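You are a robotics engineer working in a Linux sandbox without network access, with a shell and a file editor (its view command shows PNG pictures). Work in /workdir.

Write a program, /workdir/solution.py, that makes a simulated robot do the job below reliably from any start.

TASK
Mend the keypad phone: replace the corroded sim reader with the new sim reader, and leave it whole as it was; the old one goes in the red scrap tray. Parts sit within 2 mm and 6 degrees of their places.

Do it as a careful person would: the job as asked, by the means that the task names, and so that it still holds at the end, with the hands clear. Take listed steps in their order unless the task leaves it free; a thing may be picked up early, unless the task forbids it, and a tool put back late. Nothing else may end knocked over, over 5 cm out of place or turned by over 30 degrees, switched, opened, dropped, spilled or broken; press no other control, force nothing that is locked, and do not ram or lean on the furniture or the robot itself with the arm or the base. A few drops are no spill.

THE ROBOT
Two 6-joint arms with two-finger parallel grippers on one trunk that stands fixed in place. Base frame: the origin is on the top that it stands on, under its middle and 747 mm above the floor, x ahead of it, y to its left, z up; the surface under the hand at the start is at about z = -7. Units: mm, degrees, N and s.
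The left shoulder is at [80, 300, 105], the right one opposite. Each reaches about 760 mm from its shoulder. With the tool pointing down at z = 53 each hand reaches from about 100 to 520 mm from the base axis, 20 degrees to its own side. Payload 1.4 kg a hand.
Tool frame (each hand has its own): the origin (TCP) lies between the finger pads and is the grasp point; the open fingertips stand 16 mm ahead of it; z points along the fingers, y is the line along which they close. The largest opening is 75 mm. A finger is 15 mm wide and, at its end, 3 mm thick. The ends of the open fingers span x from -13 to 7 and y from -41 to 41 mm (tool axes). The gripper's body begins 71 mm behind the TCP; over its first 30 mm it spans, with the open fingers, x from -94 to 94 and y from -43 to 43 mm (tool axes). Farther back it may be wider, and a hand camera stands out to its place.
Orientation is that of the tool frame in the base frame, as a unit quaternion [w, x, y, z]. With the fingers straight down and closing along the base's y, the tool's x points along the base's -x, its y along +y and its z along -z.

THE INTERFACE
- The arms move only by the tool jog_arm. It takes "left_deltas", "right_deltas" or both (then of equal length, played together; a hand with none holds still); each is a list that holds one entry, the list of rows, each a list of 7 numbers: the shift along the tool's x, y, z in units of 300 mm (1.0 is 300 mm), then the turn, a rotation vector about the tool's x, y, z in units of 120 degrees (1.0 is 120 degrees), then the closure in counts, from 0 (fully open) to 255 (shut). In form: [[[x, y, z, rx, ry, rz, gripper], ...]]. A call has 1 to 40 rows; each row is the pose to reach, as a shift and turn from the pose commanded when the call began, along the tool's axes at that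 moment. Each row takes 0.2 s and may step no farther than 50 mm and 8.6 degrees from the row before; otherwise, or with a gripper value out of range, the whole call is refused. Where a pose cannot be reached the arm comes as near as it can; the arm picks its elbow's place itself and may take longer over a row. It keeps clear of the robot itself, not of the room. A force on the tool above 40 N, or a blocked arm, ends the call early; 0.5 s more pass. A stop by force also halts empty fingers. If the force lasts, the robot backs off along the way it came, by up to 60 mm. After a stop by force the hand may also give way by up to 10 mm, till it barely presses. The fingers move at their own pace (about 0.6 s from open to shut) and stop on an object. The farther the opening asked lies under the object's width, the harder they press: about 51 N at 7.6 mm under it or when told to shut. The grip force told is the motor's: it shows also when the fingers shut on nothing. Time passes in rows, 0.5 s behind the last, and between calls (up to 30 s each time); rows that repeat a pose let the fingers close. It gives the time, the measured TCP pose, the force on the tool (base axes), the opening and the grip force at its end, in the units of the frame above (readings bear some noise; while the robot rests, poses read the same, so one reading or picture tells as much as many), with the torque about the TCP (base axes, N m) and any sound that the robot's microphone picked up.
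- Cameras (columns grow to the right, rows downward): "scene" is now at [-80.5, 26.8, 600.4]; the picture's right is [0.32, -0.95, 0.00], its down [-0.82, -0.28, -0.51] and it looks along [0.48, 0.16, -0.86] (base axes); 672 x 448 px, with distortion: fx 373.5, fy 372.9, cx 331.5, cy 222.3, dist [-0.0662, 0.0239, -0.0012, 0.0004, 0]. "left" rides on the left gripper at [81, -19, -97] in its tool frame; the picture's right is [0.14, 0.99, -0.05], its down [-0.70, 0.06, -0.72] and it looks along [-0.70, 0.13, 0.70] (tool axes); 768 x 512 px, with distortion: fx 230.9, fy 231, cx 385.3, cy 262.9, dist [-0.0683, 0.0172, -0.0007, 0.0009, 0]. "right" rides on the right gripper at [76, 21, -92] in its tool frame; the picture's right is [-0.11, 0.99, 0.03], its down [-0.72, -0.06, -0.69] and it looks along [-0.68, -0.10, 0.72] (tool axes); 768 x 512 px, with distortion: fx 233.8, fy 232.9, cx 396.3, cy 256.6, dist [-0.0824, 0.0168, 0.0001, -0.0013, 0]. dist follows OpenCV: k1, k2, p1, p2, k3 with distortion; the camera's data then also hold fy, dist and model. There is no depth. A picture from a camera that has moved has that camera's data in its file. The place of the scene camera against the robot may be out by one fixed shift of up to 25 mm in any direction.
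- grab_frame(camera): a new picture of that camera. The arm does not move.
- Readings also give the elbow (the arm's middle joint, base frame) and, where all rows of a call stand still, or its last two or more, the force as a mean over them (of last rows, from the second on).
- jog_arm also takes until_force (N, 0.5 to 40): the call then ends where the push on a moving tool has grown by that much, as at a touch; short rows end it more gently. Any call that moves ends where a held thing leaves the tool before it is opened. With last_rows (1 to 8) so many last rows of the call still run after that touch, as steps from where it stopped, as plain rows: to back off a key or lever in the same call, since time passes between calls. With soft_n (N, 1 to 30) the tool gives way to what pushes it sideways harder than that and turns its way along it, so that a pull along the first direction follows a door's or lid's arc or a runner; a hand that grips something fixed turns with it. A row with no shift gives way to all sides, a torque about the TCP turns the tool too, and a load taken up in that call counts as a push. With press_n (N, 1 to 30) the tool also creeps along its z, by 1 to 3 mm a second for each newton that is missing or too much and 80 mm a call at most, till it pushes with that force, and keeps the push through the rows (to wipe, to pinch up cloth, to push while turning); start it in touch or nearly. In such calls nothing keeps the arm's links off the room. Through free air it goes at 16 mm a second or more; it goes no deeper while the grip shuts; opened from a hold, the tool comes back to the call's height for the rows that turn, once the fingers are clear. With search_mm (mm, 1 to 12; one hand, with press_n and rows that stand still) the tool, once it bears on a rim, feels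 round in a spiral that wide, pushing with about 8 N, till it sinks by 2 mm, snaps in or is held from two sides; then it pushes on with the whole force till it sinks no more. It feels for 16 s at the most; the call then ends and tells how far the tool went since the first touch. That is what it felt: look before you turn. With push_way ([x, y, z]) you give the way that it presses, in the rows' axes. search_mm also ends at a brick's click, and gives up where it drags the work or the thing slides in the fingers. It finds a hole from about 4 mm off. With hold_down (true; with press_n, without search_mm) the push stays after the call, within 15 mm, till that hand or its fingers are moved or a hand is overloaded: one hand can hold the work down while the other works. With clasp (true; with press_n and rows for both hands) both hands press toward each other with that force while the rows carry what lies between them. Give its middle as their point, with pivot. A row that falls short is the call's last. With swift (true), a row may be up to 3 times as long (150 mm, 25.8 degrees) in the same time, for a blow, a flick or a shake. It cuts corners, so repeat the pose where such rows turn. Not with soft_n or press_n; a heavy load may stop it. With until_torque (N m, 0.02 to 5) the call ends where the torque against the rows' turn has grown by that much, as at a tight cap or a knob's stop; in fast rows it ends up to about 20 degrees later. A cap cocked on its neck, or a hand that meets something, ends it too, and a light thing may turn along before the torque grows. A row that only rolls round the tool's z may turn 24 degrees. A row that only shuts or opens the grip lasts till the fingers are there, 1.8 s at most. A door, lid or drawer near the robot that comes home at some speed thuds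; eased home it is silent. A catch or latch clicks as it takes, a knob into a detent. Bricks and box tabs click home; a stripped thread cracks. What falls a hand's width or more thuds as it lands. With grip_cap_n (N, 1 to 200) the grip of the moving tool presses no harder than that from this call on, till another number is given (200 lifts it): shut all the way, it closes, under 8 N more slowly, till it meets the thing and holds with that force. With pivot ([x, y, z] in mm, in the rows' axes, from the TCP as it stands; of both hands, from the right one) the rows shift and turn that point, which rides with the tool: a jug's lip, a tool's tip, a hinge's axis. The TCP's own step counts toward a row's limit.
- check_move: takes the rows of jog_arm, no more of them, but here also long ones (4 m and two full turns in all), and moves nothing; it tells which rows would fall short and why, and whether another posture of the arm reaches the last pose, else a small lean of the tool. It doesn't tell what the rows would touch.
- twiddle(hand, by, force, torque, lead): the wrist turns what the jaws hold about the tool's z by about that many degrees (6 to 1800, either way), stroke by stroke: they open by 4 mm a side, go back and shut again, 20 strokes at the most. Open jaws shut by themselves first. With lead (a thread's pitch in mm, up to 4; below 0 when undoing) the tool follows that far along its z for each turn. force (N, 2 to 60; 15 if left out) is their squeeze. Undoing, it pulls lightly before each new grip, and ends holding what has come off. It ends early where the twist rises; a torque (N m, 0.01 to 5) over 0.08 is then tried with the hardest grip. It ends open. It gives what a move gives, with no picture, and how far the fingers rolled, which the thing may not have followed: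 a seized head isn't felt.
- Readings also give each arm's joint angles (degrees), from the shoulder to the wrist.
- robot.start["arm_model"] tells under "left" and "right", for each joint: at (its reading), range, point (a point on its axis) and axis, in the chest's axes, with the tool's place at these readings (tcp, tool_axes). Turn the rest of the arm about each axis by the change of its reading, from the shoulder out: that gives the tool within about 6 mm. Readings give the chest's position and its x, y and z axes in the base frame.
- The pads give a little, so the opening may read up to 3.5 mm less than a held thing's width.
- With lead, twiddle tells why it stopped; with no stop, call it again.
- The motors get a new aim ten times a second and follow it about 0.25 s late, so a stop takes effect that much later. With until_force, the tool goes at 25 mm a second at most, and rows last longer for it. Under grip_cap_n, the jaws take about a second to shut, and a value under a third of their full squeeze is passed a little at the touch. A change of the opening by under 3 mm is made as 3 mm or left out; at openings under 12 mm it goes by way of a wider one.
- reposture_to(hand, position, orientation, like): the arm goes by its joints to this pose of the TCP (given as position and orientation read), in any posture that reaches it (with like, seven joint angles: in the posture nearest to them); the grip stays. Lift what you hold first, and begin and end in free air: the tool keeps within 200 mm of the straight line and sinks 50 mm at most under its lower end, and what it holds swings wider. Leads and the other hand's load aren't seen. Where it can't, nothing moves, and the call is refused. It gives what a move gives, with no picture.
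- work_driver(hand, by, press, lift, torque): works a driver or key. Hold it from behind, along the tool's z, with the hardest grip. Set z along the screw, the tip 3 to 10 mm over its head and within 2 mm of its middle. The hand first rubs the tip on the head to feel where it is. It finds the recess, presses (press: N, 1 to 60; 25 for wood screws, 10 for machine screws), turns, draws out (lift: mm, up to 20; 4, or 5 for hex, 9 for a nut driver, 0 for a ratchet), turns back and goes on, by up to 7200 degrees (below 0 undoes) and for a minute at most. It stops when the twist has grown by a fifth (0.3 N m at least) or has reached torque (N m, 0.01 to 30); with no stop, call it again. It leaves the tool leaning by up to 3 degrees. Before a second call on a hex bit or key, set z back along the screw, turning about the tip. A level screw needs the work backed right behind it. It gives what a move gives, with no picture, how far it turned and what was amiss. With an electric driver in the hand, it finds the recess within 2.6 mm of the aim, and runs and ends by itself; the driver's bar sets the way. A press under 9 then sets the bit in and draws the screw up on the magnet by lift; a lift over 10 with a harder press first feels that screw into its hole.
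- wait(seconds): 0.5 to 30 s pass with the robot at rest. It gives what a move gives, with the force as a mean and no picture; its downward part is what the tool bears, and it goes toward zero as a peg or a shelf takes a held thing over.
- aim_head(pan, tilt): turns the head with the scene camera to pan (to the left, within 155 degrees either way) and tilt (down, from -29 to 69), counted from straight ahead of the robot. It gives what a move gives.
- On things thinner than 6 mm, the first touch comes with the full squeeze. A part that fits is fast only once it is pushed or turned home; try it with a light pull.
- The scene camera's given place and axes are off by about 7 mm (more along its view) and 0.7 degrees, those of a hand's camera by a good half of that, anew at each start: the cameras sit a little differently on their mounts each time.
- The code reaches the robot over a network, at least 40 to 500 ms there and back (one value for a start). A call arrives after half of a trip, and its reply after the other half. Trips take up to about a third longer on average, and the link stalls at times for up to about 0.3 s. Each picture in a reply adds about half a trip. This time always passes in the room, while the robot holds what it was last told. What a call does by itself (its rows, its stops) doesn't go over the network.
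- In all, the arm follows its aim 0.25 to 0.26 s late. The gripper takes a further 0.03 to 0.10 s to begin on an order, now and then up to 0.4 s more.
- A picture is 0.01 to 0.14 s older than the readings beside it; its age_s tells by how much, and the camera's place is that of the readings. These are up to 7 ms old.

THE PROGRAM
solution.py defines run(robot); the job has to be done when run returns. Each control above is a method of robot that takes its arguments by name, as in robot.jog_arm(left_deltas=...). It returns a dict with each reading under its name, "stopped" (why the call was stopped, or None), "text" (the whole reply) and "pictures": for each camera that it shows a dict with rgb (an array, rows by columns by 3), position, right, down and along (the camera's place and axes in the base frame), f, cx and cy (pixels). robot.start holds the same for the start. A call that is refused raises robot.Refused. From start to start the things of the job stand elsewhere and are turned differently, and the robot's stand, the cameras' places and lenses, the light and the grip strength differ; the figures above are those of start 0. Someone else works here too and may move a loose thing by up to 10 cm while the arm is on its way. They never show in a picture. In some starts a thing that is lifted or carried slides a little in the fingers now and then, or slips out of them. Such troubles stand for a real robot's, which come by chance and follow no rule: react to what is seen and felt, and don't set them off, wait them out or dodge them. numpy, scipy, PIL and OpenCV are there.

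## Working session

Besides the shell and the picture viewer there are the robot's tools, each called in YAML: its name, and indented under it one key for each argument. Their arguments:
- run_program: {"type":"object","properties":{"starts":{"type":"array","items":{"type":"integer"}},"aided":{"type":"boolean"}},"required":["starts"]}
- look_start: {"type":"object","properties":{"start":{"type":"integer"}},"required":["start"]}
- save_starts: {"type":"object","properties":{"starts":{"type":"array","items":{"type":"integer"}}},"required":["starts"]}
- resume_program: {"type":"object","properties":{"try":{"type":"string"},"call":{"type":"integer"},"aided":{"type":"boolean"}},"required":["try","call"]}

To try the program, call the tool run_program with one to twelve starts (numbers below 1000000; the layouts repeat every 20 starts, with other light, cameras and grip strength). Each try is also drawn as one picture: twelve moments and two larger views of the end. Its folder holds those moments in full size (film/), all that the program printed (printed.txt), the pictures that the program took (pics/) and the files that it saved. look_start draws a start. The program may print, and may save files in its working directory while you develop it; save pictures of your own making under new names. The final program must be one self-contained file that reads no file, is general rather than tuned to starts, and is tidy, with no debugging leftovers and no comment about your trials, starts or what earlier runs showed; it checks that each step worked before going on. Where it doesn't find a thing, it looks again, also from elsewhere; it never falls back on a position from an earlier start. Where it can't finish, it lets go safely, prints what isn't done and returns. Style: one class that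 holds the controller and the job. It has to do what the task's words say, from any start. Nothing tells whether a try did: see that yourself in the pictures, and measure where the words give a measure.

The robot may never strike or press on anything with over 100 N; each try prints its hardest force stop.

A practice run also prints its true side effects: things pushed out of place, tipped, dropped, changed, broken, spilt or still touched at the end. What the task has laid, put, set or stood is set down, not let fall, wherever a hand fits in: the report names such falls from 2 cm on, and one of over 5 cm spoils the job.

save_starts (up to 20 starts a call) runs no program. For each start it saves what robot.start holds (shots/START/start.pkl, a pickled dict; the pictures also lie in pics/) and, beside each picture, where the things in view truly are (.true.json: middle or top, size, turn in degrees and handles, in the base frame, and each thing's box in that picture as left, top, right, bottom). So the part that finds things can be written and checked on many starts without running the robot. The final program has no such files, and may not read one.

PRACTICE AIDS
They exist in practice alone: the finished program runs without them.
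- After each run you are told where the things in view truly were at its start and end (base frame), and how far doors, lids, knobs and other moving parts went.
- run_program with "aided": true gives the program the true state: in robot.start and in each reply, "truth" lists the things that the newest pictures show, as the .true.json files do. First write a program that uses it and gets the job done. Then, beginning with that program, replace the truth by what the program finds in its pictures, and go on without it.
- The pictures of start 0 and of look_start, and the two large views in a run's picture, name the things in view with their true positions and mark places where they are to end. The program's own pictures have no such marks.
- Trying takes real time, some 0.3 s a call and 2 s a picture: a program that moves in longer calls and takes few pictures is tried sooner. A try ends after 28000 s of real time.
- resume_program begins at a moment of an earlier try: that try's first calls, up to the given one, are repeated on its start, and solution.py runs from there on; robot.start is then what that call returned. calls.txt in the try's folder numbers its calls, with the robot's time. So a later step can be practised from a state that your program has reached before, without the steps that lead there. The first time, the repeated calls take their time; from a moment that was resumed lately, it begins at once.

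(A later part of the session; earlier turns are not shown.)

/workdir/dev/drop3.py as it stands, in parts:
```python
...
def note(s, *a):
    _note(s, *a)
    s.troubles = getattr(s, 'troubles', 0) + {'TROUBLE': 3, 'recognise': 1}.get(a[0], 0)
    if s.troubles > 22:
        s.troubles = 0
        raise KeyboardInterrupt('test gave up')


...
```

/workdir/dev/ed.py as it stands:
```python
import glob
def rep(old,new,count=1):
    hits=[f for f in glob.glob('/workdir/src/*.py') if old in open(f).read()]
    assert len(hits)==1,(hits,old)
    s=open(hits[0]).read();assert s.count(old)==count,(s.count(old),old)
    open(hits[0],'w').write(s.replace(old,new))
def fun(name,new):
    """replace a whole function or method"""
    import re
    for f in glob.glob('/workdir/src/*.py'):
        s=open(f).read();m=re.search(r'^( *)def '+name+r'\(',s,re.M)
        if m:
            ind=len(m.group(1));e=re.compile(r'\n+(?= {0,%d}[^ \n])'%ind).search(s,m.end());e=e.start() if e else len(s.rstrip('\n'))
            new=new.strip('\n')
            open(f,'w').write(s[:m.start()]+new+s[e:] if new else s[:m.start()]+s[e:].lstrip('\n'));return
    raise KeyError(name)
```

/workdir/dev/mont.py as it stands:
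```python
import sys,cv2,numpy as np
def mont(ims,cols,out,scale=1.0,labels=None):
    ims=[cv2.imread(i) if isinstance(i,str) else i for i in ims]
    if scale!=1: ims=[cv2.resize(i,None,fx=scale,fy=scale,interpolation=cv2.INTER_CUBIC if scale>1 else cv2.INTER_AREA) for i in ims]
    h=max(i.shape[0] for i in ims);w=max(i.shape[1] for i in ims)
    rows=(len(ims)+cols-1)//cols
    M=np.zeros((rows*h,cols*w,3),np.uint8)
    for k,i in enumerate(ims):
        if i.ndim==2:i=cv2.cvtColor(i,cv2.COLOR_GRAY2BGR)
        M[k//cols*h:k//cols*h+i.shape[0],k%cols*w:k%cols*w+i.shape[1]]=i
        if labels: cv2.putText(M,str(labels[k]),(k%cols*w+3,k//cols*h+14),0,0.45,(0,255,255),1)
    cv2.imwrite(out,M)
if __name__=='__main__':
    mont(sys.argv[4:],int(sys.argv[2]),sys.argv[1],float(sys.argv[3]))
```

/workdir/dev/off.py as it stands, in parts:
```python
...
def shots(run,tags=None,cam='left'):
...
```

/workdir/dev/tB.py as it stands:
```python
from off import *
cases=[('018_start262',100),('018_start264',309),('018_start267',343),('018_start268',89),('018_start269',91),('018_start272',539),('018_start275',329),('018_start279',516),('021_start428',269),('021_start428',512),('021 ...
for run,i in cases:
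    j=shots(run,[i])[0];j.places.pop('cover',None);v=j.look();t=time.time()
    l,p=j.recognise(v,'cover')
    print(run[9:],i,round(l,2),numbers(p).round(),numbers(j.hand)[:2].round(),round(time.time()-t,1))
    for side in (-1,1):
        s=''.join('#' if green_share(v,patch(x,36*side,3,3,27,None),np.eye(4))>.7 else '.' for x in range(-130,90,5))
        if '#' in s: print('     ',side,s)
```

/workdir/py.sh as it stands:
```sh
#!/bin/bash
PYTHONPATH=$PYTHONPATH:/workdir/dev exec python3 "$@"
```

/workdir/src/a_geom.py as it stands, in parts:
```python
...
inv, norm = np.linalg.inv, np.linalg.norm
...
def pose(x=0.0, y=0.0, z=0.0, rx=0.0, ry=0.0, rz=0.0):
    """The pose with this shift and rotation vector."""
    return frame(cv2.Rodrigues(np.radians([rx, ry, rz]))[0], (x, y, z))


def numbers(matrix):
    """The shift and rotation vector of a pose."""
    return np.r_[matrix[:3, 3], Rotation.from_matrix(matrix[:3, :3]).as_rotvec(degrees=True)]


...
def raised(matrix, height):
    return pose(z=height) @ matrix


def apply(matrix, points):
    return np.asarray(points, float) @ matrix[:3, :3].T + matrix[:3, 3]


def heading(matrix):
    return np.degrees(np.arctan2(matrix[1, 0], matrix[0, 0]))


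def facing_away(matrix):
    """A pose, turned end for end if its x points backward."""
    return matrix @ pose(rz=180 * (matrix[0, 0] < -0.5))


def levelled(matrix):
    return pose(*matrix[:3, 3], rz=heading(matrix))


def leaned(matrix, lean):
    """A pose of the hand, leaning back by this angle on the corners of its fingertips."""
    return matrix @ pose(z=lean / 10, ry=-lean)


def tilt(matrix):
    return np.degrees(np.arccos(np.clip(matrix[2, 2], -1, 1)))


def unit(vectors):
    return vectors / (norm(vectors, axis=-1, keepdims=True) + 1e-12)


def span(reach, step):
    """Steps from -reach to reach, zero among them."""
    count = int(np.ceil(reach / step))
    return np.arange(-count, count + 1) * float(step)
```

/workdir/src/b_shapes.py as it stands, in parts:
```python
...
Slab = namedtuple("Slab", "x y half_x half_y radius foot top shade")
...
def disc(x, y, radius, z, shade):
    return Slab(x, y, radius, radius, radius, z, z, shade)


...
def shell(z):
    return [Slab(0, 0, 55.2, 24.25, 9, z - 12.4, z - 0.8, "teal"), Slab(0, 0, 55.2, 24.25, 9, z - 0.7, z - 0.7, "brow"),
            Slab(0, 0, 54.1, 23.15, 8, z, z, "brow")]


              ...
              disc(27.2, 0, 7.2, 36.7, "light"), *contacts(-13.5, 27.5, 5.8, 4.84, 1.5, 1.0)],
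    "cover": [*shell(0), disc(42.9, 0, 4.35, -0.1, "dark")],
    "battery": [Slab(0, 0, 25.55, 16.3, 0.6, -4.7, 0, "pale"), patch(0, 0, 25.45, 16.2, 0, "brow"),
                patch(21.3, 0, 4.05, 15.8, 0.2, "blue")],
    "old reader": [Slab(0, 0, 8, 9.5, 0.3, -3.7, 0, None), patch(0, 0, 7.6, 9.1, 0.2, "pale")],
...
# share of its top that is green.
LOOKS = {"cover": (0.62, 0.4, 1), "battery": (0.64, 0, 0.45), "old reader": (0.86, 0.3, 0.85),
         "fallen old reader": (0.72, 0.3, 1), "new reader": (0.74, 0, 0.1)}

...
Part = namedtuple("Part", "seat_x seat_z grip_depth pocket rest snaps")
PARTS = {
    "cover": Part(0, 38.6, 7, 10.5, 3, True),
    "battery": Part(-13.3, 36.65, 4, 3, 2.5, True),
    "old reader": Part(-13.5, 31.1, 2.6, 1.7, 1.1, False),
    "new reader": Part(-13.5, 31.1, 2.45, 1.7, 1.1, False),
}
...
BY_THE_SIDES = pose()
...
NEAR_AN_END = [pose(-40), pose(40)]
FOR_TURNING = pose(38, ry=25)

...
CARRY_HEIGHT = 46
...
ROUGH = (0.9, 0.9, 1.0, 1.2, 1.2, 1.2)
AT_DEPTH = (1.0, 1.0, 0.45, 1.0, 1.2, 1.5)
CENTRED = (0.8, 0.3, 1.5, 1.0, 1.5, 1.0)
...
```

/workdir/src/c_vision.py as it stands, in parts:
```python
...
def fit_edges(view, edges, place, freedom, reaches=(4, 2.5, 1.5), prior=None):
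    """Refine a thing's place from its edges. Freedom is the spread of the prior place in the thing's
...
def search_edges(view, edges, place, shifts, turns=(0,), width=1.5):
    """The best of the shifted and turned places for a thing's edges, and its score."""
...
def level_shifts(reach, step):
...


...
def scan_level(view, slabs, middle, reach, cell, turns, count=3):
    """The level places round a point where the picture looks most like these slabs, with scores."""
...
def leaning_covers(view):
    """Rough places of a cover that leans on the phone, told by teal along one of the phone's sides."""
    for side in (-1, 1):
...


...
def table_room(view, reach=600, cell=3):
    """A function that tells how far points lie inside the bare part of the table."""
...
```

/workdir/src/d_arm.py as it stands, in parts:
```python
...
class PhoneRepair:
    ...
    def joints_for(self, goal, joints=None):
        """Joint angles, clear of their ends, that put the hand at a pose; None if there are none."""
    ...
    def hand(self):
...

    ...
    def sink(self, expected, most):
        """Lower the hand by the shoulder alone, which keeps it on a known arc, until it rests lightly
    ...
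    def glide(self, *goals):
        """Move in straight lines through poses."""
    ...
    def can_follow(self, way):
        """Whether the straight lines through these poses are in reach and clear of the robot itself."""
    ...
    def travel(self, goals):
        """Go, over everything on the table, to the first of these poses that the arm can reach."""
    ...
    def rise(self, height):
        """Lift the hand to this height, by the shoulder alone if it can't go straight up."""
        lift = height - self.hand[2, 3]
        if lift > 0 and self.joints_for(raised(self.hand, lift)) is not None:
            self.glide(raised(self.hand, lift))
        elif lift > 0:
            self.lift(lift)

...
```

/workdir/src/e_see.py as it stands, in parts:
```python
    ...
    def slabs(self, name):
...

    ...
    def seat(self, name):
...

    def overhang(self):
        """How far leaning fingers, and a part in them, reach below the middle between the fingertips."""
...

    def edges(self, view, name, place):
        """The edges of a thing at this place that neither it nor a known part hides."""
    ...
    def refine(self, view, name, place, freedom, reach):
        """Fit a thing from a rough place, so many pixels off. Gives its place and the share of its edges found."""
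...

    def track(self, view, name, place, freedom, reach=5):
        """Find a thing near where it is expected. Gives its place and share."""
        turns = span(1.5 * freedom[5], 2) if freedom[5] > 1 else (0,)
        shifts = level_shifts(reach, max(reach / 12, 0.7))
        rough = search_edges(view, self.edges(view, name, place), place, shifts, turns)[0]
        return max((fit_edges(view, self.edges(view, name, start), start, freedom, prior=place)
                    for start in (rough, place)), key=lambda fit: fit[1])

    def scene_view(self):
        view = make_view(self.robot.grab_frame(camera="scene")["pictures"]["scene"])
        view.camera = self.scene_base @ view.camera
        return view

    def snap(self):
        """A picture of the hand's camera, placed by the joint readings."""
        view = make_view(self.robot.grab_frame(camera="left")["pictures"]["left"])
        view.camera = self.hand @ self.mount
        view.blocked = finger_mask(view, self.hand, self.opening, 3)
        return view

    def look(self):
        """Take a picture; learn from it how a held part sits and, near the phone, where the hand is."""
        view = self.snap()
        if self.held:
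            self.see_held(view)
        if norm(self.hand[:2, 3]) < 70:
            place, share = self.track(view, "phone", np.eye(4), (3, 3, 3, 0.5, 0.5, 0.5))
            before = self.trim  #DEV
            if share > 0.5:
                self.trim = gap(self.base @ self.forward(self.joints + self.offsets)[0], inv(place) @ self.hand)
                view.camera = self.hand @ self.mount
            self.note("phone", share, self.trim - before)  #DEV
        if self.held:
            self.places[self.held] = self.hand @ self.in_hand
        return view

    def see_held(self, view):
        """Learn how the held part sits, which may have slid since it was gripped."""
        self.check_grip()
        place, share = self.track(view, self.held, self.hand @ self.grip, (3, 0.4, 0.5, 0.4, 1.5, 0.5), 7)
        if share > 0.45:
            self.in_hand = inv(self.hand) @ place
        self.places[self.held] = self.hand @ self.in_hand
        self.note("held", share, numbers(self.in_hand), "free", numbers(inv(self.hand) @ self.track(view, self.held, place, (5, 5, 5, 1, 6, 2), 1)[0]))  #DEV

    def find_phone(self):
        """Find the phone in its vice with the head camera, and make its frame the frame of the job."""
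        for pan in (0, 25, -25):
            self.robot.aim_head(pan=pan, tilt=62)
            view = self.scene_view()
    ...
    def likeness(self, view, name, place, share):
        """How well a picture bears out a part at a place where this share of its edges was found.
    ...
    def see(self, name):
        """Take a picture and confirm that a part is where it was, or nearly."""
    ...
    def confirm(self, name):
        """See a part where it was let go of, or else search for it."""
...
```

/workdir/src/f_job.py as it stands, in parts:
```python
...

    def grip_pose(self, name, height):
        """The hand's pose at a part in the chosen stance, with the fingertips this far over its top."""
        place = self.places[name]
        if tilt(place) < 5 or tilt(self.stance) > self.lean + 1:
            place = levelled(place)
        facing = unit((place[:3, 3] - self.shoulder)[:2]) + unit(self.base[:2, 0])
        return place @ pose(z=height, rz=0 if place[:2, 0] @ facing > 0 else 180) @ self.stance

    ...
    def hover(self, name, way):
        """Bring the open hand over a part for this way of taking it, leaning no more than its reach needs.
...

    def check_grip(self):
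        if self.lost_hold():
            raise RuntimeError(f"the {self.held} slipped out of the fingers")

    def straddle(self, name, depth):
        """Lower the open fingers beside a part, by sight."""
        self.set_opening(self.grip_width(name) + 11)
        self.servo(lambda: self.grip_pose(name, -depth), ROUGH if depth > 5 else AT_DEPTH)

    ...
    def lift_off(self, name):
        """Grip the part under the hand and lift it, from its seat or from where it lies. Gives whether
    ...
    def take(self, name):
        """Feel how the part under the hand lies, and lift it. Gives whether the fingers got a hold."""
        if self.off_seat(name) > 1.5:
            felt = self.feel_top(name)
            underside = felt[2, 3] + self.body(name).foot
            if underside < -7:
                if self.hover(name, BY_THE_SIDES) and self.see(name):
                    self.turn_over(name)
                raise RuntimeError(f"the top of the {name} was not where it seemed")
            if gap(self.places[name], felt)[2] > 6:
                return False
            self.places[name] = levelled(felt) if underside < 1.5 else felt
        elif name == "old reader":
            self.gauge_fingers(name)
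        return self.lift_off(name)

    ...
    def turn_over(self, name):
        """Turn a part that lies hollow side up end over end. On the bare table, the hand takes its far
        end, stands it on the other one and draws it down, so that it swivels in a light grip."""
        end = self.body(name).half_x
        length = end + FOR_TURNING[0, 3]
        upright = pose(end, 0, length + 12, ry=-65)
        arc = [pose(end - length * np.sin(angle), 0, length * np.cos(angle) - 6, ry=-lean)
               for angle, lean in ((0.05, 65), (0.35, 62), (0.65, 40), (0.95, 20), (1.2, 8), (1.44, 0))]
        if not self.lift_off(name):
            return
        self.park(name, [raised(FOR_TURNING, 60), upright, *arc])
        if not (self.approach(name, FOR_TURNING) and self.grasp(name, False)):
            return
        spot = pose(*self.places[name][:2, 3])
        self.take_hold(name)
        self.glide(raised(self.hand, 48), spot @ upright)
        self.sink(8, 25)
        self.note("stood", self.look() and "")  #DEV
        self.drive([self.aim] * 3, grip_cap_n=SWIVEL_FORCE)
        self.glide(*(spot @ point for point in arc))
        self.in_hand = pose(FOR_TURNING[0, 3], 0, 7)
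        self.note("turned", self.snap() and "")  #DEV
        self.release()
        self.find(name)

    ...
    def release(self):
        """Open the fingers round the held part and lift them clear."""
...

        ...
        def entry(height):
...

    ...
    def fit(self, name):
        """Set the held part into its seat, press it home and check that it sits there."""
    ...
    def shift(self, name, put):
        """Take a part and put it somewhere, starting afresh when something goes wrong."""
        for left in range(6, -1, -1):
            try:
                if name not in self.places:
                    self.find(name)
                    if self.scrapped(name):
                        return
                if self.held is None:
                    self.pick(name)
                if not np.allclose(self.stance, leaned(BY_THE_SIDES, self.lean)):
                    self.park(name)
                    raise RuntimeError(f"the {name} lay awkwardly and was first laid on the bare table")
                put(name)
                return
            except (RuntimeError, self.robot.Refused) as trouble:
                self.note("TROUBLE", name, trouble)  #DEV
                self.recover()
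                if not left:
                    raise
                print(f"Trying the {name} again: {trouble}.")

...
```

```bash
cd /workdir && cat > dev/p23.py <<'E'
from ed import *
fun('track','''
    def track(self, view, name, place, freedom, reach=5):
        """Find a thing near where it is expected. A poor fit is begun anew from nearer, farther and
        pitched places for as long as that helps. Gives its place and share."""
        def best_fit(starts):
            return max((fit_edges(view, self.edges(view, name, start), start, freedom, prior=place)
                        for start in starts), key=lambda fit: fit[1])

        turns = span(1.5 * freedom[5], 2) if freedom[5] > 1 else (0,)
        shifts = level_shifts(reach, max(reach / 12, 0.7))
        found, share = best_fit([search_edges(view, self.edges(view, name, place), place, shifts, turns)[0], place])
        while share < 0.82:
            sight = unit((view.camera - found)[:3, 3])
            other, more = best_fit(pose(*sight * depth) @ found @ pose(ry=pitch)
                                   for depth, pitch in product(span(5, 5), span(3, 3)))
            if more < share + 0.04:
                break
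            found, share = other, more
        return found, share
''')
fun('see_held','''
    def see_held(self, view):
        """Learn how the held part sits, which may have slid since it was gripped."""
        self.check_grip()
        freedom = (3, 0.4, PARTS[self.held].grip_depth / 5, 0.4, 1.5, 0.5)
        place, share = self.track(view, self.held, self.hand @ self.grip, freedom, 7)
        if share > 0.45:
            self.in_hand = inv(self.hand) @ place
        if share > 0.8 and abs(self.in_hand[2, 3] - self.grip[2, 3]) > 2.5:
            self.grip = self.in_hand
        self.places[self.held] = self.hand @ self.in_hand
        self.note("held", share, numbers(self.in_hand), "free", numbers(inv(self.hand) @ self.track(view, self.held, place, (5, 5, 5, 1, 6, 2), 1)[0]))  #DEV
''')
rep('''    "cover": [*shell(0), disc(42.9, 0, 4.35, -0.1, "dark")],
''','''    "cover": [*shell(0), disc(42.9, 0, 4.35, -0.1, "dark")],
    "upturned cover": [Slab(0, 0, 55.2, 24.25, 9, -11.9, 0, "teal")],
''')
rep('''LOOKS = {"cover": (0.62, 0.4, 1), "battery": (0.64, 0, 0.45), "old reader": (0.86, 0.3, 0.85),
         "fallen old reader"''','''LOOKS = {"cover": (0.62, 0.4, 1), "upturned cover": (0.78, 0.4, 1), "battery": (0.64, 0, 0.45),
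         "old reader": (0.86, 0.3, 0.85), "fallen old reader"''')
rep('"cover": Part(0, 38.6, 7, 10.5, 3, True)','"cover": Part(0, 38.6, 10.3, 10.5, 3, True)')
rep('FOR_TURNING = pose(38, ry=25)','FOR_TURNING = pose(38, 0, 3, ry=25)')
rep('ROUGH if depth > 5 else AT_DEPTH','AT_DEPTH')
fun('recognise','''
    def candidates(self, view, name):
        """The places in a whole picture of the hand's camera that look most like a part, each with its likeness."""
        body, snaps = self.body(name), PARTS[name].snaps
        cell = np.clip(body.half_y / 11, 0.8, 2.2)
        turns = range(-90, 270, 5) if snaps else range(-90, 90, 10)
        for level in (0, 16, 32):
            middle = (*apply(self.hand, (30, 0, -60))[:2], level - body.foot)
            rolls = (0, -30, 30) if level and snaps else (0,)
            for (_, start), roll in product(scan_level(view, self.slabs(name), middle, 170, cell, turns), rolls):
                if roll:
                    start = self.track(view, name, start @ pose(rx=roll), (9, 9, 9, 6, 3, 6), 12)[0]
                place, share = self.refine(view, name, start, (9, 9, 9, 3, 3, 9), 5)
                yield self.likeness(view, name, place, share), place

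    def recognise(self, view, name):
        """Search a picture for a part, in one after another of the shapes that it may show. Gives its
        likeness and place."""
        found = []
        for shape in (shape for shape in LOOKS if shape.endswith(name)):
            self.shapes[name] = shape
            found.append(max(self.candidates(view, name), key=lambda entry: entry[0] - tilt(entry[1]) / 150))
            self.note("recognise", shape, np.array(found[-1][:1]), numbers(found[-1][1]))  #DEV
            if found[-1][0] >= 1:
                return found[-1]
        self.shapes[name] = name
        if name == "cover" and abs(view.camera[1, 3]) < 70:
            found += [(1.0, place) for place in leaning_covers(view)]
        return max(found, key=lambda entry: entry[0])
''')
rep('''        if lift > 0 and self.joints_for(raised(self.hand, lift)) is not None:
            self.glide(raised(self.hand, lift))
        elif lift > 0:''','''        if lift > 1.5 and self.joints_for(raised(self.hand, lift)) is not None:
            self.glide(raised(self.hand, lift))
        elif lift > 1.5:''')
fun('grip_pose','''
    def lies_backward(self, name, place):
        """Whether the wrist's range makes the hand take a part at this place end for end."""
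        outward = place[:2, 0] @ unit((place[:3, 3] - self.shoulder)[:2])
        return outward + place[:2, 0] @ self.base[:2, 0] < 0 and (outward < -0.3 or not PARTS[name].snaps)

    def grip_pose(self, name, height):
        """The hand's pose at a part in the chosen stance, with the fingertips this far over its top."""
        place = self.places[name]
        if tilt(place) < 5 or tilt(self.stance) > self.lean + 1:
            place = levelled(place)
        return place @ pose(z=height, rz=180 * self.lies_backward(name, place)) @ self.stance
''')
fun('park','''
    def bare_spots(self, name):
        """Places for a part on the bare table, from where it can be taken the right way round; the best first."""
        body, room = self.body(name), table_room(self.scene_view())
        outline = [(x, y, 0) for x in np.linspace(-body.half_x, body.half_x, 7) for y in (-body.half_y, 0, body.half_y)]
        fingers = [(x, y * (body.half_y + 12), 0) for x in (0, 25) for y in (-1, 1)]
        spots = level_shifts(300, 10)
        reach = norm((spots - self.shoulder)[:, :2], axis=1)
        cost = norm(spots, axis=1) / 25 + np.maximum(np.abs(reach - 290) - 60, 0) / 8 + np.maximum(spots[:, 0], 0) / 10
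        for turn in (0, 30, -30, 60):
            margins = room(spots[:, None] + apply(pose(rz=turn), [(100, 0, 0)] + outline + fingers))
            ahead, margin = margins[:, 0], margins[:, 1:].min(1)
            for k in np.argsort(cost - np.minimum(margin, 25) - np.minimum(ahead, 6))[:400]:
                if margin[k] > 5 and not self.lies_backward(name, pose(*spots[k], rz=turn + 5)):
                    yield pose(*spots[k], rz=turn)

    def park(self, name, later=()):
        """Lay the held part on a bare piece of the table, chosen while the arm is over the phone.
        The hand must also be able to go through the later poses, counted from that spot."""
        if norm(self.hand[:2, 3]) > 60:
            self.travel([leaned(pose(z=CARRY_HEIGHT + self.overhang()), self.lean)])
        if not self.travel(raised(spot, 8 - self.body(name).foot) @ inv(self.in_hand) for spot in self.bare_spots(name)
                           if not later or self.can_follow([spot @ point for point in later])):
            raise RuntimeError(f"there is no room to lay the {name} down")
        self.look()
        if not self.sink(6, 40):
            raise RuntimeError("the table is not where it seemed")
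        self.note("parked", numbers(self.hand @ self.in_hand))  #DEV
        self.release()
        self.confirm(name)
''')
rep('''        if not self.lift_off(name):
            return
        self.park(name, [''','''        self.shapes[name] = "upturned " + name
        self.places[name] = self.grip_pose(name, 0) @ inv(self.stance)
        if not self.lift_off(name):
            return
        self.park(name, [''')
rep("        spot = pose(*self.places[name][:2, 3])\n","        spot = pose(*self.places[name][:2, 3], rz=heading(self.hand))\n")
rep('''                if self.hover(name, BY_THE_SIDES) and self.see(name):
                    self.turn_over(name)
                raise RuntimeError(f"the top of the {name} was not where it seemed")
''','''                self.turn_over(name)
                raise RuntimeError(f"the top of the {name} was not where it seemed")
            if "upturned" in self.shapes[name]:
                self.shapes[name], felt = name, facing_away(felt)
''')
rep('''        self.shapes[name] = "upturned " + name
        self.places[name] = self.grip_pose(name, 0) @ inv(self.stance)
        if not self.lift_off(name):
            return
''','''        self.shapes[name] = "upturned " + name
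        self.places[name] = self.grip_pose(name, 0) @ inv(self.stance)
        if not (self.hover(name, BY_THE_SIDES) and self.see(name) and self.lift_off(name)):
            return
''')
rep('''                if not np.allclose(self.stance, leaned(BY_THE_SIDES, self.lean)):
''','''                if self.held_awkwardly():
''')
rep('''    def check_grip(self):''','''    def held_awkwardly(self):
        """Whether the held part would have to be gripped anew to go into its seat."""
        return (not np.allclose(self.stance, leaned(BY_THE_SIDES, self.lean)) or self.in_hand[0, 0] < 0
                or "upturned" in self.shapes[self.held])

    def check_grip(self):''')
rep("            if underside < -7:\n",'''            if name == "cover" and underside < -7:\n''')
E
./py.sh dev/p23.py
sed -i "s/('018_start274',87)\]/('018_start274',87),('022_start264',66),('022_start264',70),('022_start264',74),('022_start263',63),('022_start263',67),('022_start233',70),('022_start268',172)]/; s/round(l,2),/round(l,2),j.shapes['cover'],/; /for side in/,\$d" dev/tB.py; ./py.sh dev/tB.py
cat > dev/theld.py <<'E'
from off import *
import collections
# replay held and see frames: old result (from notes) against new
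for run in sys.argv[1:]:
    L={}
    for l in open(f'/workdir/runs/{run}/notes.txt'):
        w=l.split()
        if len(w)>2 and w[1]=='held':L[int(w[0])]=(float(w[2]),np.array(re.search(r'\[([-\d. ]+)\]',l)[1].split(),float))
    n=0;T=0;grip=None;last=None
    for j in shots(run,list(L)):
        if not j.held: continue
        if last is not None and np.allclose(last,j.grip):j.grip=grip
        else:last=j.grip
        v=j.snap();t=time.time();fr=(3,.4,PARTS[j.held].grip_depth/5,.4,1.5,.5)
        p,s=j.track(v,j.held,j.hand@j.grip,fr,7);T+=time.time()-t;n+=1
        j.see_held(v);grip=j.grip
        q=numbers(inv(j.hand)@p)
        if norm((q-L[j.i][1])[:3])>.9 and n<60:print(run[9:],j.i,j.held,L[j.i][0],L[j.i][1][[0,2,4]],'->',round(s,2),q[[0,2,4]])
    print(run,n,round(T/n,2))
E
./py.sh dev/theld.py 022_start267 019_start304 021_start316 021_start434 | head -70 | awk 'NR%2==0 || /start/'
```

```text
262 100 1.08 cover [-14.  39.  28. -50.  -4.   1.] [20. -1.] 5.7
264 309 1.0 cover [-50. -36.  27.  50.   0.   0.] [-70. -10.] 8.8
267 343 1.11 cover [-36.  35.  26. -49.  -6.   7.] [-49.   7.] 5.7
268 89 1.04 cover [-18. -42.  24.  52.  -4.  -6.] [-33.  -6.] 6.8
269 91 0.58 cover [ 35.  44.  11.  -6. -25. 178.] [-8. 33.] 9.7
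272 539 1.12 cover [-23.  39.  27. -52.  -4.   0.] [-32.  10.] 7.2
275 329 1.16 cover [24. 77.  8. -3. -2.  1.] [10. 74.] 5.7
279 516 1.05 cover [-37. -53.  23.  -7. -49. 156.] [-49. -47.] 5.5
428 269 1.16 upturned cover [-21. -38.  27.  50.  -4.  -3.] [-15.   1.] 9.9
428 512 1.0 cover [-20. -36.  27.  50.   0.   0.] [-53.   1.] 8.8
428 532 1.12 upturned cover [-30. -39.  23.  52.  -4.  -9.] [19.  1.] 7.9
263 98 1.17 cover [-15.  84.  12.   0.  -0.  -6.] [-54.   0.] 5.7
265 96 1.01 cover [-23.  79.  12.   0.  -0.   8.] [-32.   6.] 5.8
270 227 1.16 cover [-35. -82.   7.  -7.  -1.  -2.] [-48. -10.] 5.3
274 87 1.1 upturned cover [-65.  79.  11.  -1.   0.  13.] [-78.  18.] 8.2
264 66 1.19 upturned cover [-32. -82.   7.  -1.   2.  -9.] [-51. -26.] 9.2
264 70 0.9 cover [-33. -82.   5.  -0.  -1. -10.] [-51. -81.] 9.6
264 74 1.12 upturned cover [-31. -85.   4.   3.  -1.  -7.] [-54.   1.] 9.8
263 63 1.16 upturned cover [-39.  80.   4.  -5.  -2.   1.] [-53.  24.] 10.4
263 67 1.01 upturned cover [-39.  76.   9.   1.   2.   2.] [-60.  73.] 9.1
233 70 1.15 cover [-151.  -19.   19.    1.   -4.  -19.] [-162.  -38.] 5.8
268 172 1.02 upturned cover [-113.  -20.   23.   -9.   -8.   62.] [-163.   38.] 7.8
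267 91 cover 0.53 [-2.3   6.67  1.62] -> 0.87 [1.11 2.37 0.08]
267 104 cover 0.3 [-2.3   6.67  1.62] -> 0.6 [-4.88  4.64  4.2 ]
267 118 cover 0.33 [-2.3   6.67  1.62] -> 0.88 [1.77 2.59 6.73]
267 127 cover 0.36 [-2.3   6.67  1.62] -> 0.57 [-4.44  5.73  3.89]
267 138 cover 0.33 [-2.3   6.67  1.62] -> 0.64 [-5.79  6.99  3.85]
267 147 cover 0.36 [-2.3   6.67  1.62] -> 0.87 [1.85 3.48 6.54]
267 157 cover 0.27 [-2.3   6.67  1.62] -> 0.93 [1.78 3.86 7.69]
267 164 cover 0.31 [-2.3   6.67  1.62] -> 0.6 [-2.05  3.55  3.15]
267 200 cover 0.61 [-0.72  8.    3.87] -> 0.95 [4.47 5.62 5.87]
267 208 cover 0.6 [-0.62  7.88  3.73] -> 0.98 [4.48 5.6  5.74]
267 212 cover 0.6 [-0.6   7.86  3.72] -> 0.96 [4.5  5.56 5.73]
267 222 cover 0.34 [-0.53  7.72  3.61] -> 0.57 [-1.92  8.55  5.93]
267 226 cover 0.35 [-0.53  7.72  3.61] -> 0.56 [-3.39  9.27  5.97]
267 233 cover 0.33 [-0.53  7.72  3.61] -> 0.88 [4.77 5.28 9.02]
267 239 cover 0.32 [-0.53  7.72  3.61] -> 0.9 [4.66 5.41 9.65]
267 246 cover 0.36 [-0.53  7.72  3.61] -> 0.37 [4.94 8.34 3.16]
267 255 cover 0.3 [-0.53  7.72  3.61] -> 0.46 [-7.34  9.77  3.05]
267 259 cover 0.33 [-0.53  7.72  3.61] -> 0.54 [-3.71  9.41  6.5 ]
267 294 cover 0.65 [-2.27  8.85  4.16] -> 0.93 [2.76 6.59 6.19]
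267 299 cover 0.56 [-4.66  9.43  2.6 ] -> 0.96 [2.77 6.56 6.09]
267 304 cover 0.59 [-1.93  8.27  3.67] -> 0.9 [2.79 6.51 6.1 ]
267 314 cover 0.31 [-2.18  8.8   4.13] -> 0.89 [3.02 6.47 9.41]
267 328 cover 0.36 [-2.18  8.8   4.13] -> 0.43 [ 2.64 12.19  2.51]
267 337 cover 0.36 [-2.18  8.8   4.13] -> 0.44 [ 2.61 12.14  2.73]
267 348 cover 0.37 [-2.18  8.8   4.13] -> 0.36 [ 4.4  10.69  2.83]
267 355 cover 0.36 [-2.18  8.8   4.13] -> 0.41 [ 4.53 10.72  2.35]
267 361 cover 0.36 [-2.18  8.8   4.13] -> 0.43 [ 4.65 10.25  2.51]
267 395 cover 0.58 [-1.49  9.06  3.47] -> 0.58 [-4.88 10.35  1.68]
022_start267 132 0.28
304 241 cover 0.7 [-0.22  4.78 -0.04] -> 0.73 [ 0.23  3.6  -0.46]
304 246 cover 0.72 [-0.16  4.62 -0.13] -> 0.77 [ 0.34  3.3  -0.65]
304 256 cover 0.78 [-0.14  5.6  -1.32] -> 0.71 [ 0.23  4.66 -1.68]
019_start304 25 0.08
021_start316 25 0.06
021_start434 15 0.05
```

```bash
cd /workdir && cat build.sh && wc -l src/* && cat src/e_see.py
```

```text
#!/bin/bash
cd /workdir
if [ "$1" = final ]; then cat src/*.py | grep -v '#DEV' > solution.py; else cat src/*.py dev/trial.py "$@" > solution.py; fi
python3 -m py_compile solution.py; rm -rf __pycache__; wc -l solution.py
   89 src/a_geom.py
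  136 src/b_shapes.py
  254 src/c_vision.py
  295 src/d_arm.py
  283 src/e_see.py
  462 src/f_job.py
 1519 total
    # ------------------------------------------------------------ seeing

    def slabs(self, name):
        return [Slab(*(np.array(slab[:7]) * self.scale), slab.shade) for slab in SHAPES[self.shapes[name]]]

    def body(self, name):
        return self.slabs(name)[0]

    def seat(self, name):
        return pose(PARTS[name].seat_x * self.scale, 0, PARTS[name].seat_z * self.scale)

    def overhang(self):
        """How far leaning fingers, and a part in them, reach below the middle between the fingertips."""
        lean = norm(self.hand[2, :2]) * (self.opening / 2 + 8)
        return lean + (max(-self.body(self.held).foot - self.in_hand[2, 3], 0) if self.held else 0)

    def edges(self, view, name, place):
        """The edges of a thing at this place that neither it nor a known part hides."""
        eye, slabs, groups = apply(inv(place), view.camera[:3, 3]), self.slabs(name), []
        for slab in slabs:
            if slab.shade:
                points, normals = slab_outline(slab, eye)
                clear = np.ones(len(points), bool)
                for other in slabs:
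                    if other is not slab and other.top > other.foot:
                        clear &= ~hidden_by(other, points, eye, 1.0)
                groups.append(subset(Edges(points, normals, np.cross(normals, (0, 0, 1)),
                                           np.full(len(points), SHADES.index(slab.shade))), clear))
        edges = Edges(*map(np.concatenate, zip(*groups)))
        clear = in_sight(view, edge_pixels(view, edges, place)[0])
        for other, where in self.places.items():
            if other != name:
                points, eye = apply(inv(where) @ place, edges.points), apply(inv(where), view.camera[:3, 3])
                clear &= ~hidden_by(self.body(other), points, eye, 1.5)
        return subset(edges, clear)

    def refine(self, view, name, place, freedom, reach):
        """Fit a thing from a rough place, so many pixels off. Gives its place and the share of its edges found."""
        for reaches in ((reach, 0.6 * reach), (3.5, 2.2, 1.5)):
            place, share = fit_edges(view, self.edges(view, name, place), place, freedom, reaches)
        return place, share

    def track(self, view, name, place, freedom, reach=5):
        """Find a thing near where it is expected. A poor fit is begun anew from nearer, farther and
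        pitched places for as long as that helps. Gives its place and share."""
        def best_fit(starts):
            return max((fit_edges(view, self.edges(view, name, start), start, freedom, prior=place)
                        for start in starts), key=lambda fit: fit[1])

        turns = span(1.5 * freedom[5], 2) if freedom[5] > 1 else (0,)
        shifts = level_shifts(reach, max(reach / 12, 0.7))
        found, share = best_fit([search_edges(view, self.edges(view, name, place), place, shifts, turns)[0], place])
        while share < 0.82:
            sight = unit((view.camera - found)[:3, 3])
            other, more = best_fit(pose(*sight * depth) @ found @ pose(ry=pitch)
                                   for depth, pitch in product(span(5, 5), span(3, 3)))
            if more < share + 0.04:
                break
            found, share = other, more
        return found, share

    def scene_view(self):
        view = make_view(self.robot.grab_frame(camera="scene")["pictures"]["scene"])
        view.camera = self.scene_base @ view.camera
        return view

    def snap(self):
        """A picture of the hand's camera, placed by the joint readings."""
        view = make_view(self.robot.grab_frame(camera="left")["pictures"]["left"])
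        view.camera = self.hand @ self.mount
        view.blocked = finger_mask(view, self.hand, self.opening, 3)
        return view

    def look(self):
        """Take a picture; learn from it how a held part sits and, near the phone, where the hand is."""
        view = self.snap()
        if self.held:
            self.see_held(view)
        if norm(self.hand[:2, 3]) < 70:
            place, share = self.track(view, "phone", np.eye(4), (3, 3, 3, 0.5, 0.5, 0.5))
            before = self.trim  #DEV
            if share > 0.5:
                self.trim = gap(self.base @ self.forward(self.joints + self.offsets)[0], inv(place) @ self.hand)
                view.camera = self.hand @ self.mount
            self.note("phone", share, self.trim - before)  #DEV
        if self.held:
            self.places[self.held] = self.hand @ self.in_hand
        return view

    def see_held(self, view):
        """Learn how the held part sits, which may have slid since it was gripped."""
        self.check_grip()
        freedom = (3, 0.4, PARTS[self.held].grip_depth / 5, 0.4, 1.5, 0.5)
        place, share = self.track(view, self.held, self.hand @ self.grip, freedom, 7)
        if share > 0.45:
            self.in_hand = inv(self.hand) @ place
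        if share > 0.8 and abs(self.in_hand[2, 3] - self.grip[2, 3]) > 2.5:
            self.grip = self.in_hand
        self.places[self.held] = self.hand @ self.in_hand
        self.note("held", share, numbers(self.in_hand), "free", numbers(inv(self.hand) @ self.track(view, self.held, place, (5, 5, 5, 1, 6, 2), 1)[0]))  #DEV

    def find_phone(self):
        """Find the phone in its vice with the head camera, and make its frame the frame of the job."""
        for pan in (0, 25, -25):
            self.robot.aim_head(pan=pan, tilt=62)
            view = self.scene_view()
            room, found = table_room(view), []
            points, normals = slab_outline(self.body("phone"), np.zeros(3))
            for score, place in scan_level(view, self.slabs("closed phone"), (300, 0, -5), 450, 3, range(-90, 90, 5)):
                place, share = fit_edges(view, self.edges(view, "closed phone", place), place, (9, 9, 0.1, 0.1, 0.1, 5))
                bare = np.mean(room(apply(place, points + 25 * normals)) > 0)
                teal = green_share(view, self.body("cover"), place @ self.seat("cover"))
                self.note("phone?", score, share, bare, teal, numbers(place))  #DEV
                if score > 0.3 and bare > 0.3 and teal > 0.7:
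                    found.append((score + bare, place))
            if found:
                self.base = self.scene_base = inv(max(found, key=lambda entry: entry[0])[1])
                return
        raise RuntimeError("the phone was not found")

    def see_fingers(self, view):
        """Find the fingertips in a picture. Gives how the camera sits on the hand, or None."""
        view = SimpleNamespace(**{**vars(view), "blocked": np.zeros_like(view.blocked)})
        sight = unit(self.mount[:3, 3])
        axes = np.array([(0, 1, 0), np.cross(sight, (0, 1, 0)), sight])
        shifts = np.array(list(product(span(12, 0.8), span(12, 0.8), span(15, 3)))) @ axes
        hand = search_edges(view, finger_edges(view, self.hand, self.opening), self.hand, shifts)[0]
        hand, share = fit_edges(view, finger_edges(view, hand, self.opening), hand, (9, 9, 9, 0.2, 0.1, 0.2))
        self.note("fingers", share, numbers(inv(hand) @ view.camera))  #DEV
        return inv(hand) @ view.camera if share > 0.85 else None

    def see_closed_phone(self, view):
        """Fit the closed phone to a picture from many rough places. Gives its place and share."""
        starts = [scan_level(view, self.slabs("closed phone"), (0, 0, height), 150, 3, span(12, 3), 1)[0][1]
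                  for height in (-12, 0, 12)] + [np.eye(4)]
        for reaches in ((12, 7), (4,)):
            place, share = max((self.refine(view, "closed phone", start, (20, 20, 20, 0.7, 0.7, 5), reach)
                                for start in starts for reach in reaches), key=lambda fit: fit[1])
            starts = [place @ pose(x, rx=roll) for x in (0, -3, 3) for roll in (0, -2.5, 2.5)]
        return place, share

    def calibrate(self):
        """View the phone from several sides to learn the camera's mount, the joints' offsets and the
        phone's true place and size."""
        sightings, mounts = [], []
        for stand in (pose(-10, 0, 105, ry=-14), pose(-35, 40, 75, rz=-25), pose(-35, -35, 72, rz=25),
                      pose(-25, 0, 70, rx=-15), pose(-25, 0, 70, rx=10), pose(-5, 0, 58)):
            if not self.travel([stand, pose(-10, 0, -12) @ stand, pose(20, 0, 0) @ stand]):
                continue
            view = self.snap()
            mount = self.see_fingers(view)
            if mount is not None:
                mounts.append(mount)
                self.mount = mounts[0] @ pose(*np.median([numbers(inv(mounts[0]) @ m) for m in mounts], axis=0))
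                view.camera = self.hand @ self.mount
                view.blocked = finger_mask(view, self.hand, self.opening, 3)
            place, share = self.see_closed_phone(view)
            self.note("cal", share, numbers(place))  #DEV
            if share > 0.65:
                sightings.append((self.joints, inv(view.camera) @ place))
                self.base = inv(place) @ self.base
        if len(sightings) < 2 or not mounts:
            raise RuntimeError("the hand's camera could not make out the phone and the fingers")

        def misses(x):
            rows = []
            for joints, seen in sightings:
                hand = inv(self.mount @ frame(seen[:3, :3], seen[:3, 3] * (1 + x[12] / 100)))
                rows.append(gap(pose(*x[:6]) @ self.scene_base @ self.forward(joints + x[6:12])[0], hand))
            return np.r_[np.ravel(np.array(rows) / np.repeat([0.5, 0.25], 3)),
                         x / np.r_[20, 20, 20, 0.4, 0.4, 3, np.full(6, 1.5), 4]]

        best = least_squares(misses, np.zeros(13), loss="soft_l1", f_scale=2).x
        self.note("kin", best, np.std(misses(best)[:-13]))  #DEV
        self.base, self.offsets, self.scale = pose(*best[:6]) @ self.scene_base, best[6:12], 1 + best[12] / 100

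    def candidates(self, view, name):
        """The places in a whole picture of the hand's camera that look most like a part, each with its likeness."""
        body, snaps = self.body(name), PARTS[name].snaps
        cell = np.clip(body.half_y / 11, 0.8, 2.2)
        turns = range(-90, 270, 5) if snaps else range(-90, 90, 10)
        for level in (0, 16, 32):
            middle = (*apply(self.hand, (30, 0, -60))[:2], level - body.foot)
            rolls = (0, -30, 30) if level and snaps else (0,)
            for (_, start), roll in product(scan_level(view, self.slabs(name), middle, 170, cell, turns), rolls):
                if roll:
                    start = self.track(view, name, start @ pose(rx=roll), (9, 9, 9, 6, 3, 6), 12)[0]
                place, share = self.refine(view, name, start, (9, 9, 9, 3, 3, 9), 5)
                yield self.likeness(view, name, place, share), place

    def recognise(self, view, name):
        """Search a picture for a part, in one after another of the shapes that it may show. Gives its
        likeness and place."""
        found = []
        for shape in (shape for shape in LOOKS if shape.endswith(name)):
            self.shapes[name] = shape
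            found.append(max(self.candidates(view, name), key=lambda entry: entry[0] - tilt(entry[1]) / 150))
            self.note("recognise", shape, np.array(found[-1][:1]), numbers(found[-1][1]))  #DEV
            if found[-1][0] >= 1:
                return found[-1]
        self.shapes[name] = name
        if name == "cover" and abs(view.camera[1, 3]) < 70:
            found += [(1.0, place) for place in leaning_covers(view)]
        return max(found, key=lambda entry: entry[0])

    def likeness(self, view, name, place, share):
        """How well a picture bears out a part at a place where this share of its edges was found.
        From 1 on, it counts as found."""
        edges, (needed, least, most) = self.edges(view, name, place), LOOKS[self.shapes[name]]
        whole = sum(len(slab_outline(slab, np.zeros(3))[0]) for slab in self.slabs(name) if slab.shade)
        lowest = 15 if slab_distance(self.body("cover"), place[:3, 3]) < -6 else -8
        if (len(edges.points) < 0.55 * whole or not lowest < place[2, 3] + self.body(name).foot < 50
                or not least <= green_share(view, self.body(name), place) <= most):
            return 0.0
        return min(share, 1.3 * search_edges(view, edges, place, np.zeros((1, 3)))[1]) / needed

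    def off_seat(self, name):
        """How far a part lies from its seat: the distance, and the turn as the shift of its ends."""
        miss = gap(self.seat(name), self.places[name] if PARTS[name].snaps else facing_away(self.places[name]))
        return norm(miss[:3]) + np.radians(norm(miss[3:])) * self.body(name).half_x / 2

    def see(self, name):
        """Take a picture and confirm that a part is where it was, or nearly."""
        view, known = self.look(), self.places[name]
        freedom = (2, 2, 0.3, 0.5, 0.5, 3) if self.off_seat(name) < 1.5 else (5, 5, 3, 1.5, 1.5, 5)
        place, share = self.track(view, name, known, freedom)
        likeness = self.likeness(view, name, place, share)
        self.note("see", name, share, likeness, green_share(view, self.body(name), place), numbers(place), gap(known, place))  #DEV
        confirmed = likeness > 0.75
        if confirmed:
            self.places[name] = place
        return confirmed

    def leaning(self, point):
        """Poses of the hand at a point that lean outward more and more, and so reach ever farther."""
        axis = np.cross(unit((point - self.shoulder) * (1, 1, 0)), (0, 0, 1))
        return [pose(*point, *(lean * axis)) @ pose(rz=heading(self.base) + turn)
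                for lean in range(0, 70, 6) for turn in ((0, 30) if lean < 15 else (30, 50))]

    def view_from_above(self, spot, limit):
        """Point the hand's camera at a spot, from no farther than this limit beyond the phone's middle.
        Gives whether the arm got there."""
        stands = []
        for turn, least in product((0, -35, 35, -60, 60), (15, 60)):
            back = max((spot[0] - limit) / np.cos(np.radians(turn)), least)
            stands.append(pose(*spot[:2], 62, rz=turn) @ pose(-back, ry=max((15 - back) / 4, -28)))
        farther = self.leaning((min(spot[0] - 15, limit), spot[1], 70))
        try:
            there = self.travel(stands + [stand for stand in farther if 10 < tilt(stand) < 35])
        except RuntimeError:
            return False
        if there:
            self.set_opening(FULL_OPENING)
        return there

    def forget(self, name):
        if name in self.places:
            self.last_seen[name] = self.places.pop(name)[:3, 3]

    def find(self, name):
        """Look for a part where it was last, or across the phone from the tray, and then ever farther
        from there."""
        self.forget(name)
        first = self.last_seen[name] if name in self.last_seen else -self.tray[:3, 3]
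        grid = sorted(product(range(-210, 150, 85), range(-300, 350, 150)), key=lambda spot: norm(spot - first[:2]))
        for spot, limit in [(first, first[0] - 15)] + [(spot, LEAFLET_LIMIT) for spot in grid]:
            for _ in range(2):
                if not self.view_from_above(spot, max(limit, LEAFLET_LIMIT)):
                    break
                likeness, place = self.recognise(self.look(), name)
                if likeness >= 1:
                    self.places[name] = place
                    return
                if likeness < 0.8:
                    break
                spot, limit = place[:3, 3], place[0, 3] - 60
        raise RuntimeError(f"the {name} was not found")

    def confirm(self, name):
        """See a part where it was let go of, or else search for it."""
        if not self.see(name):
            self.find(name)
```

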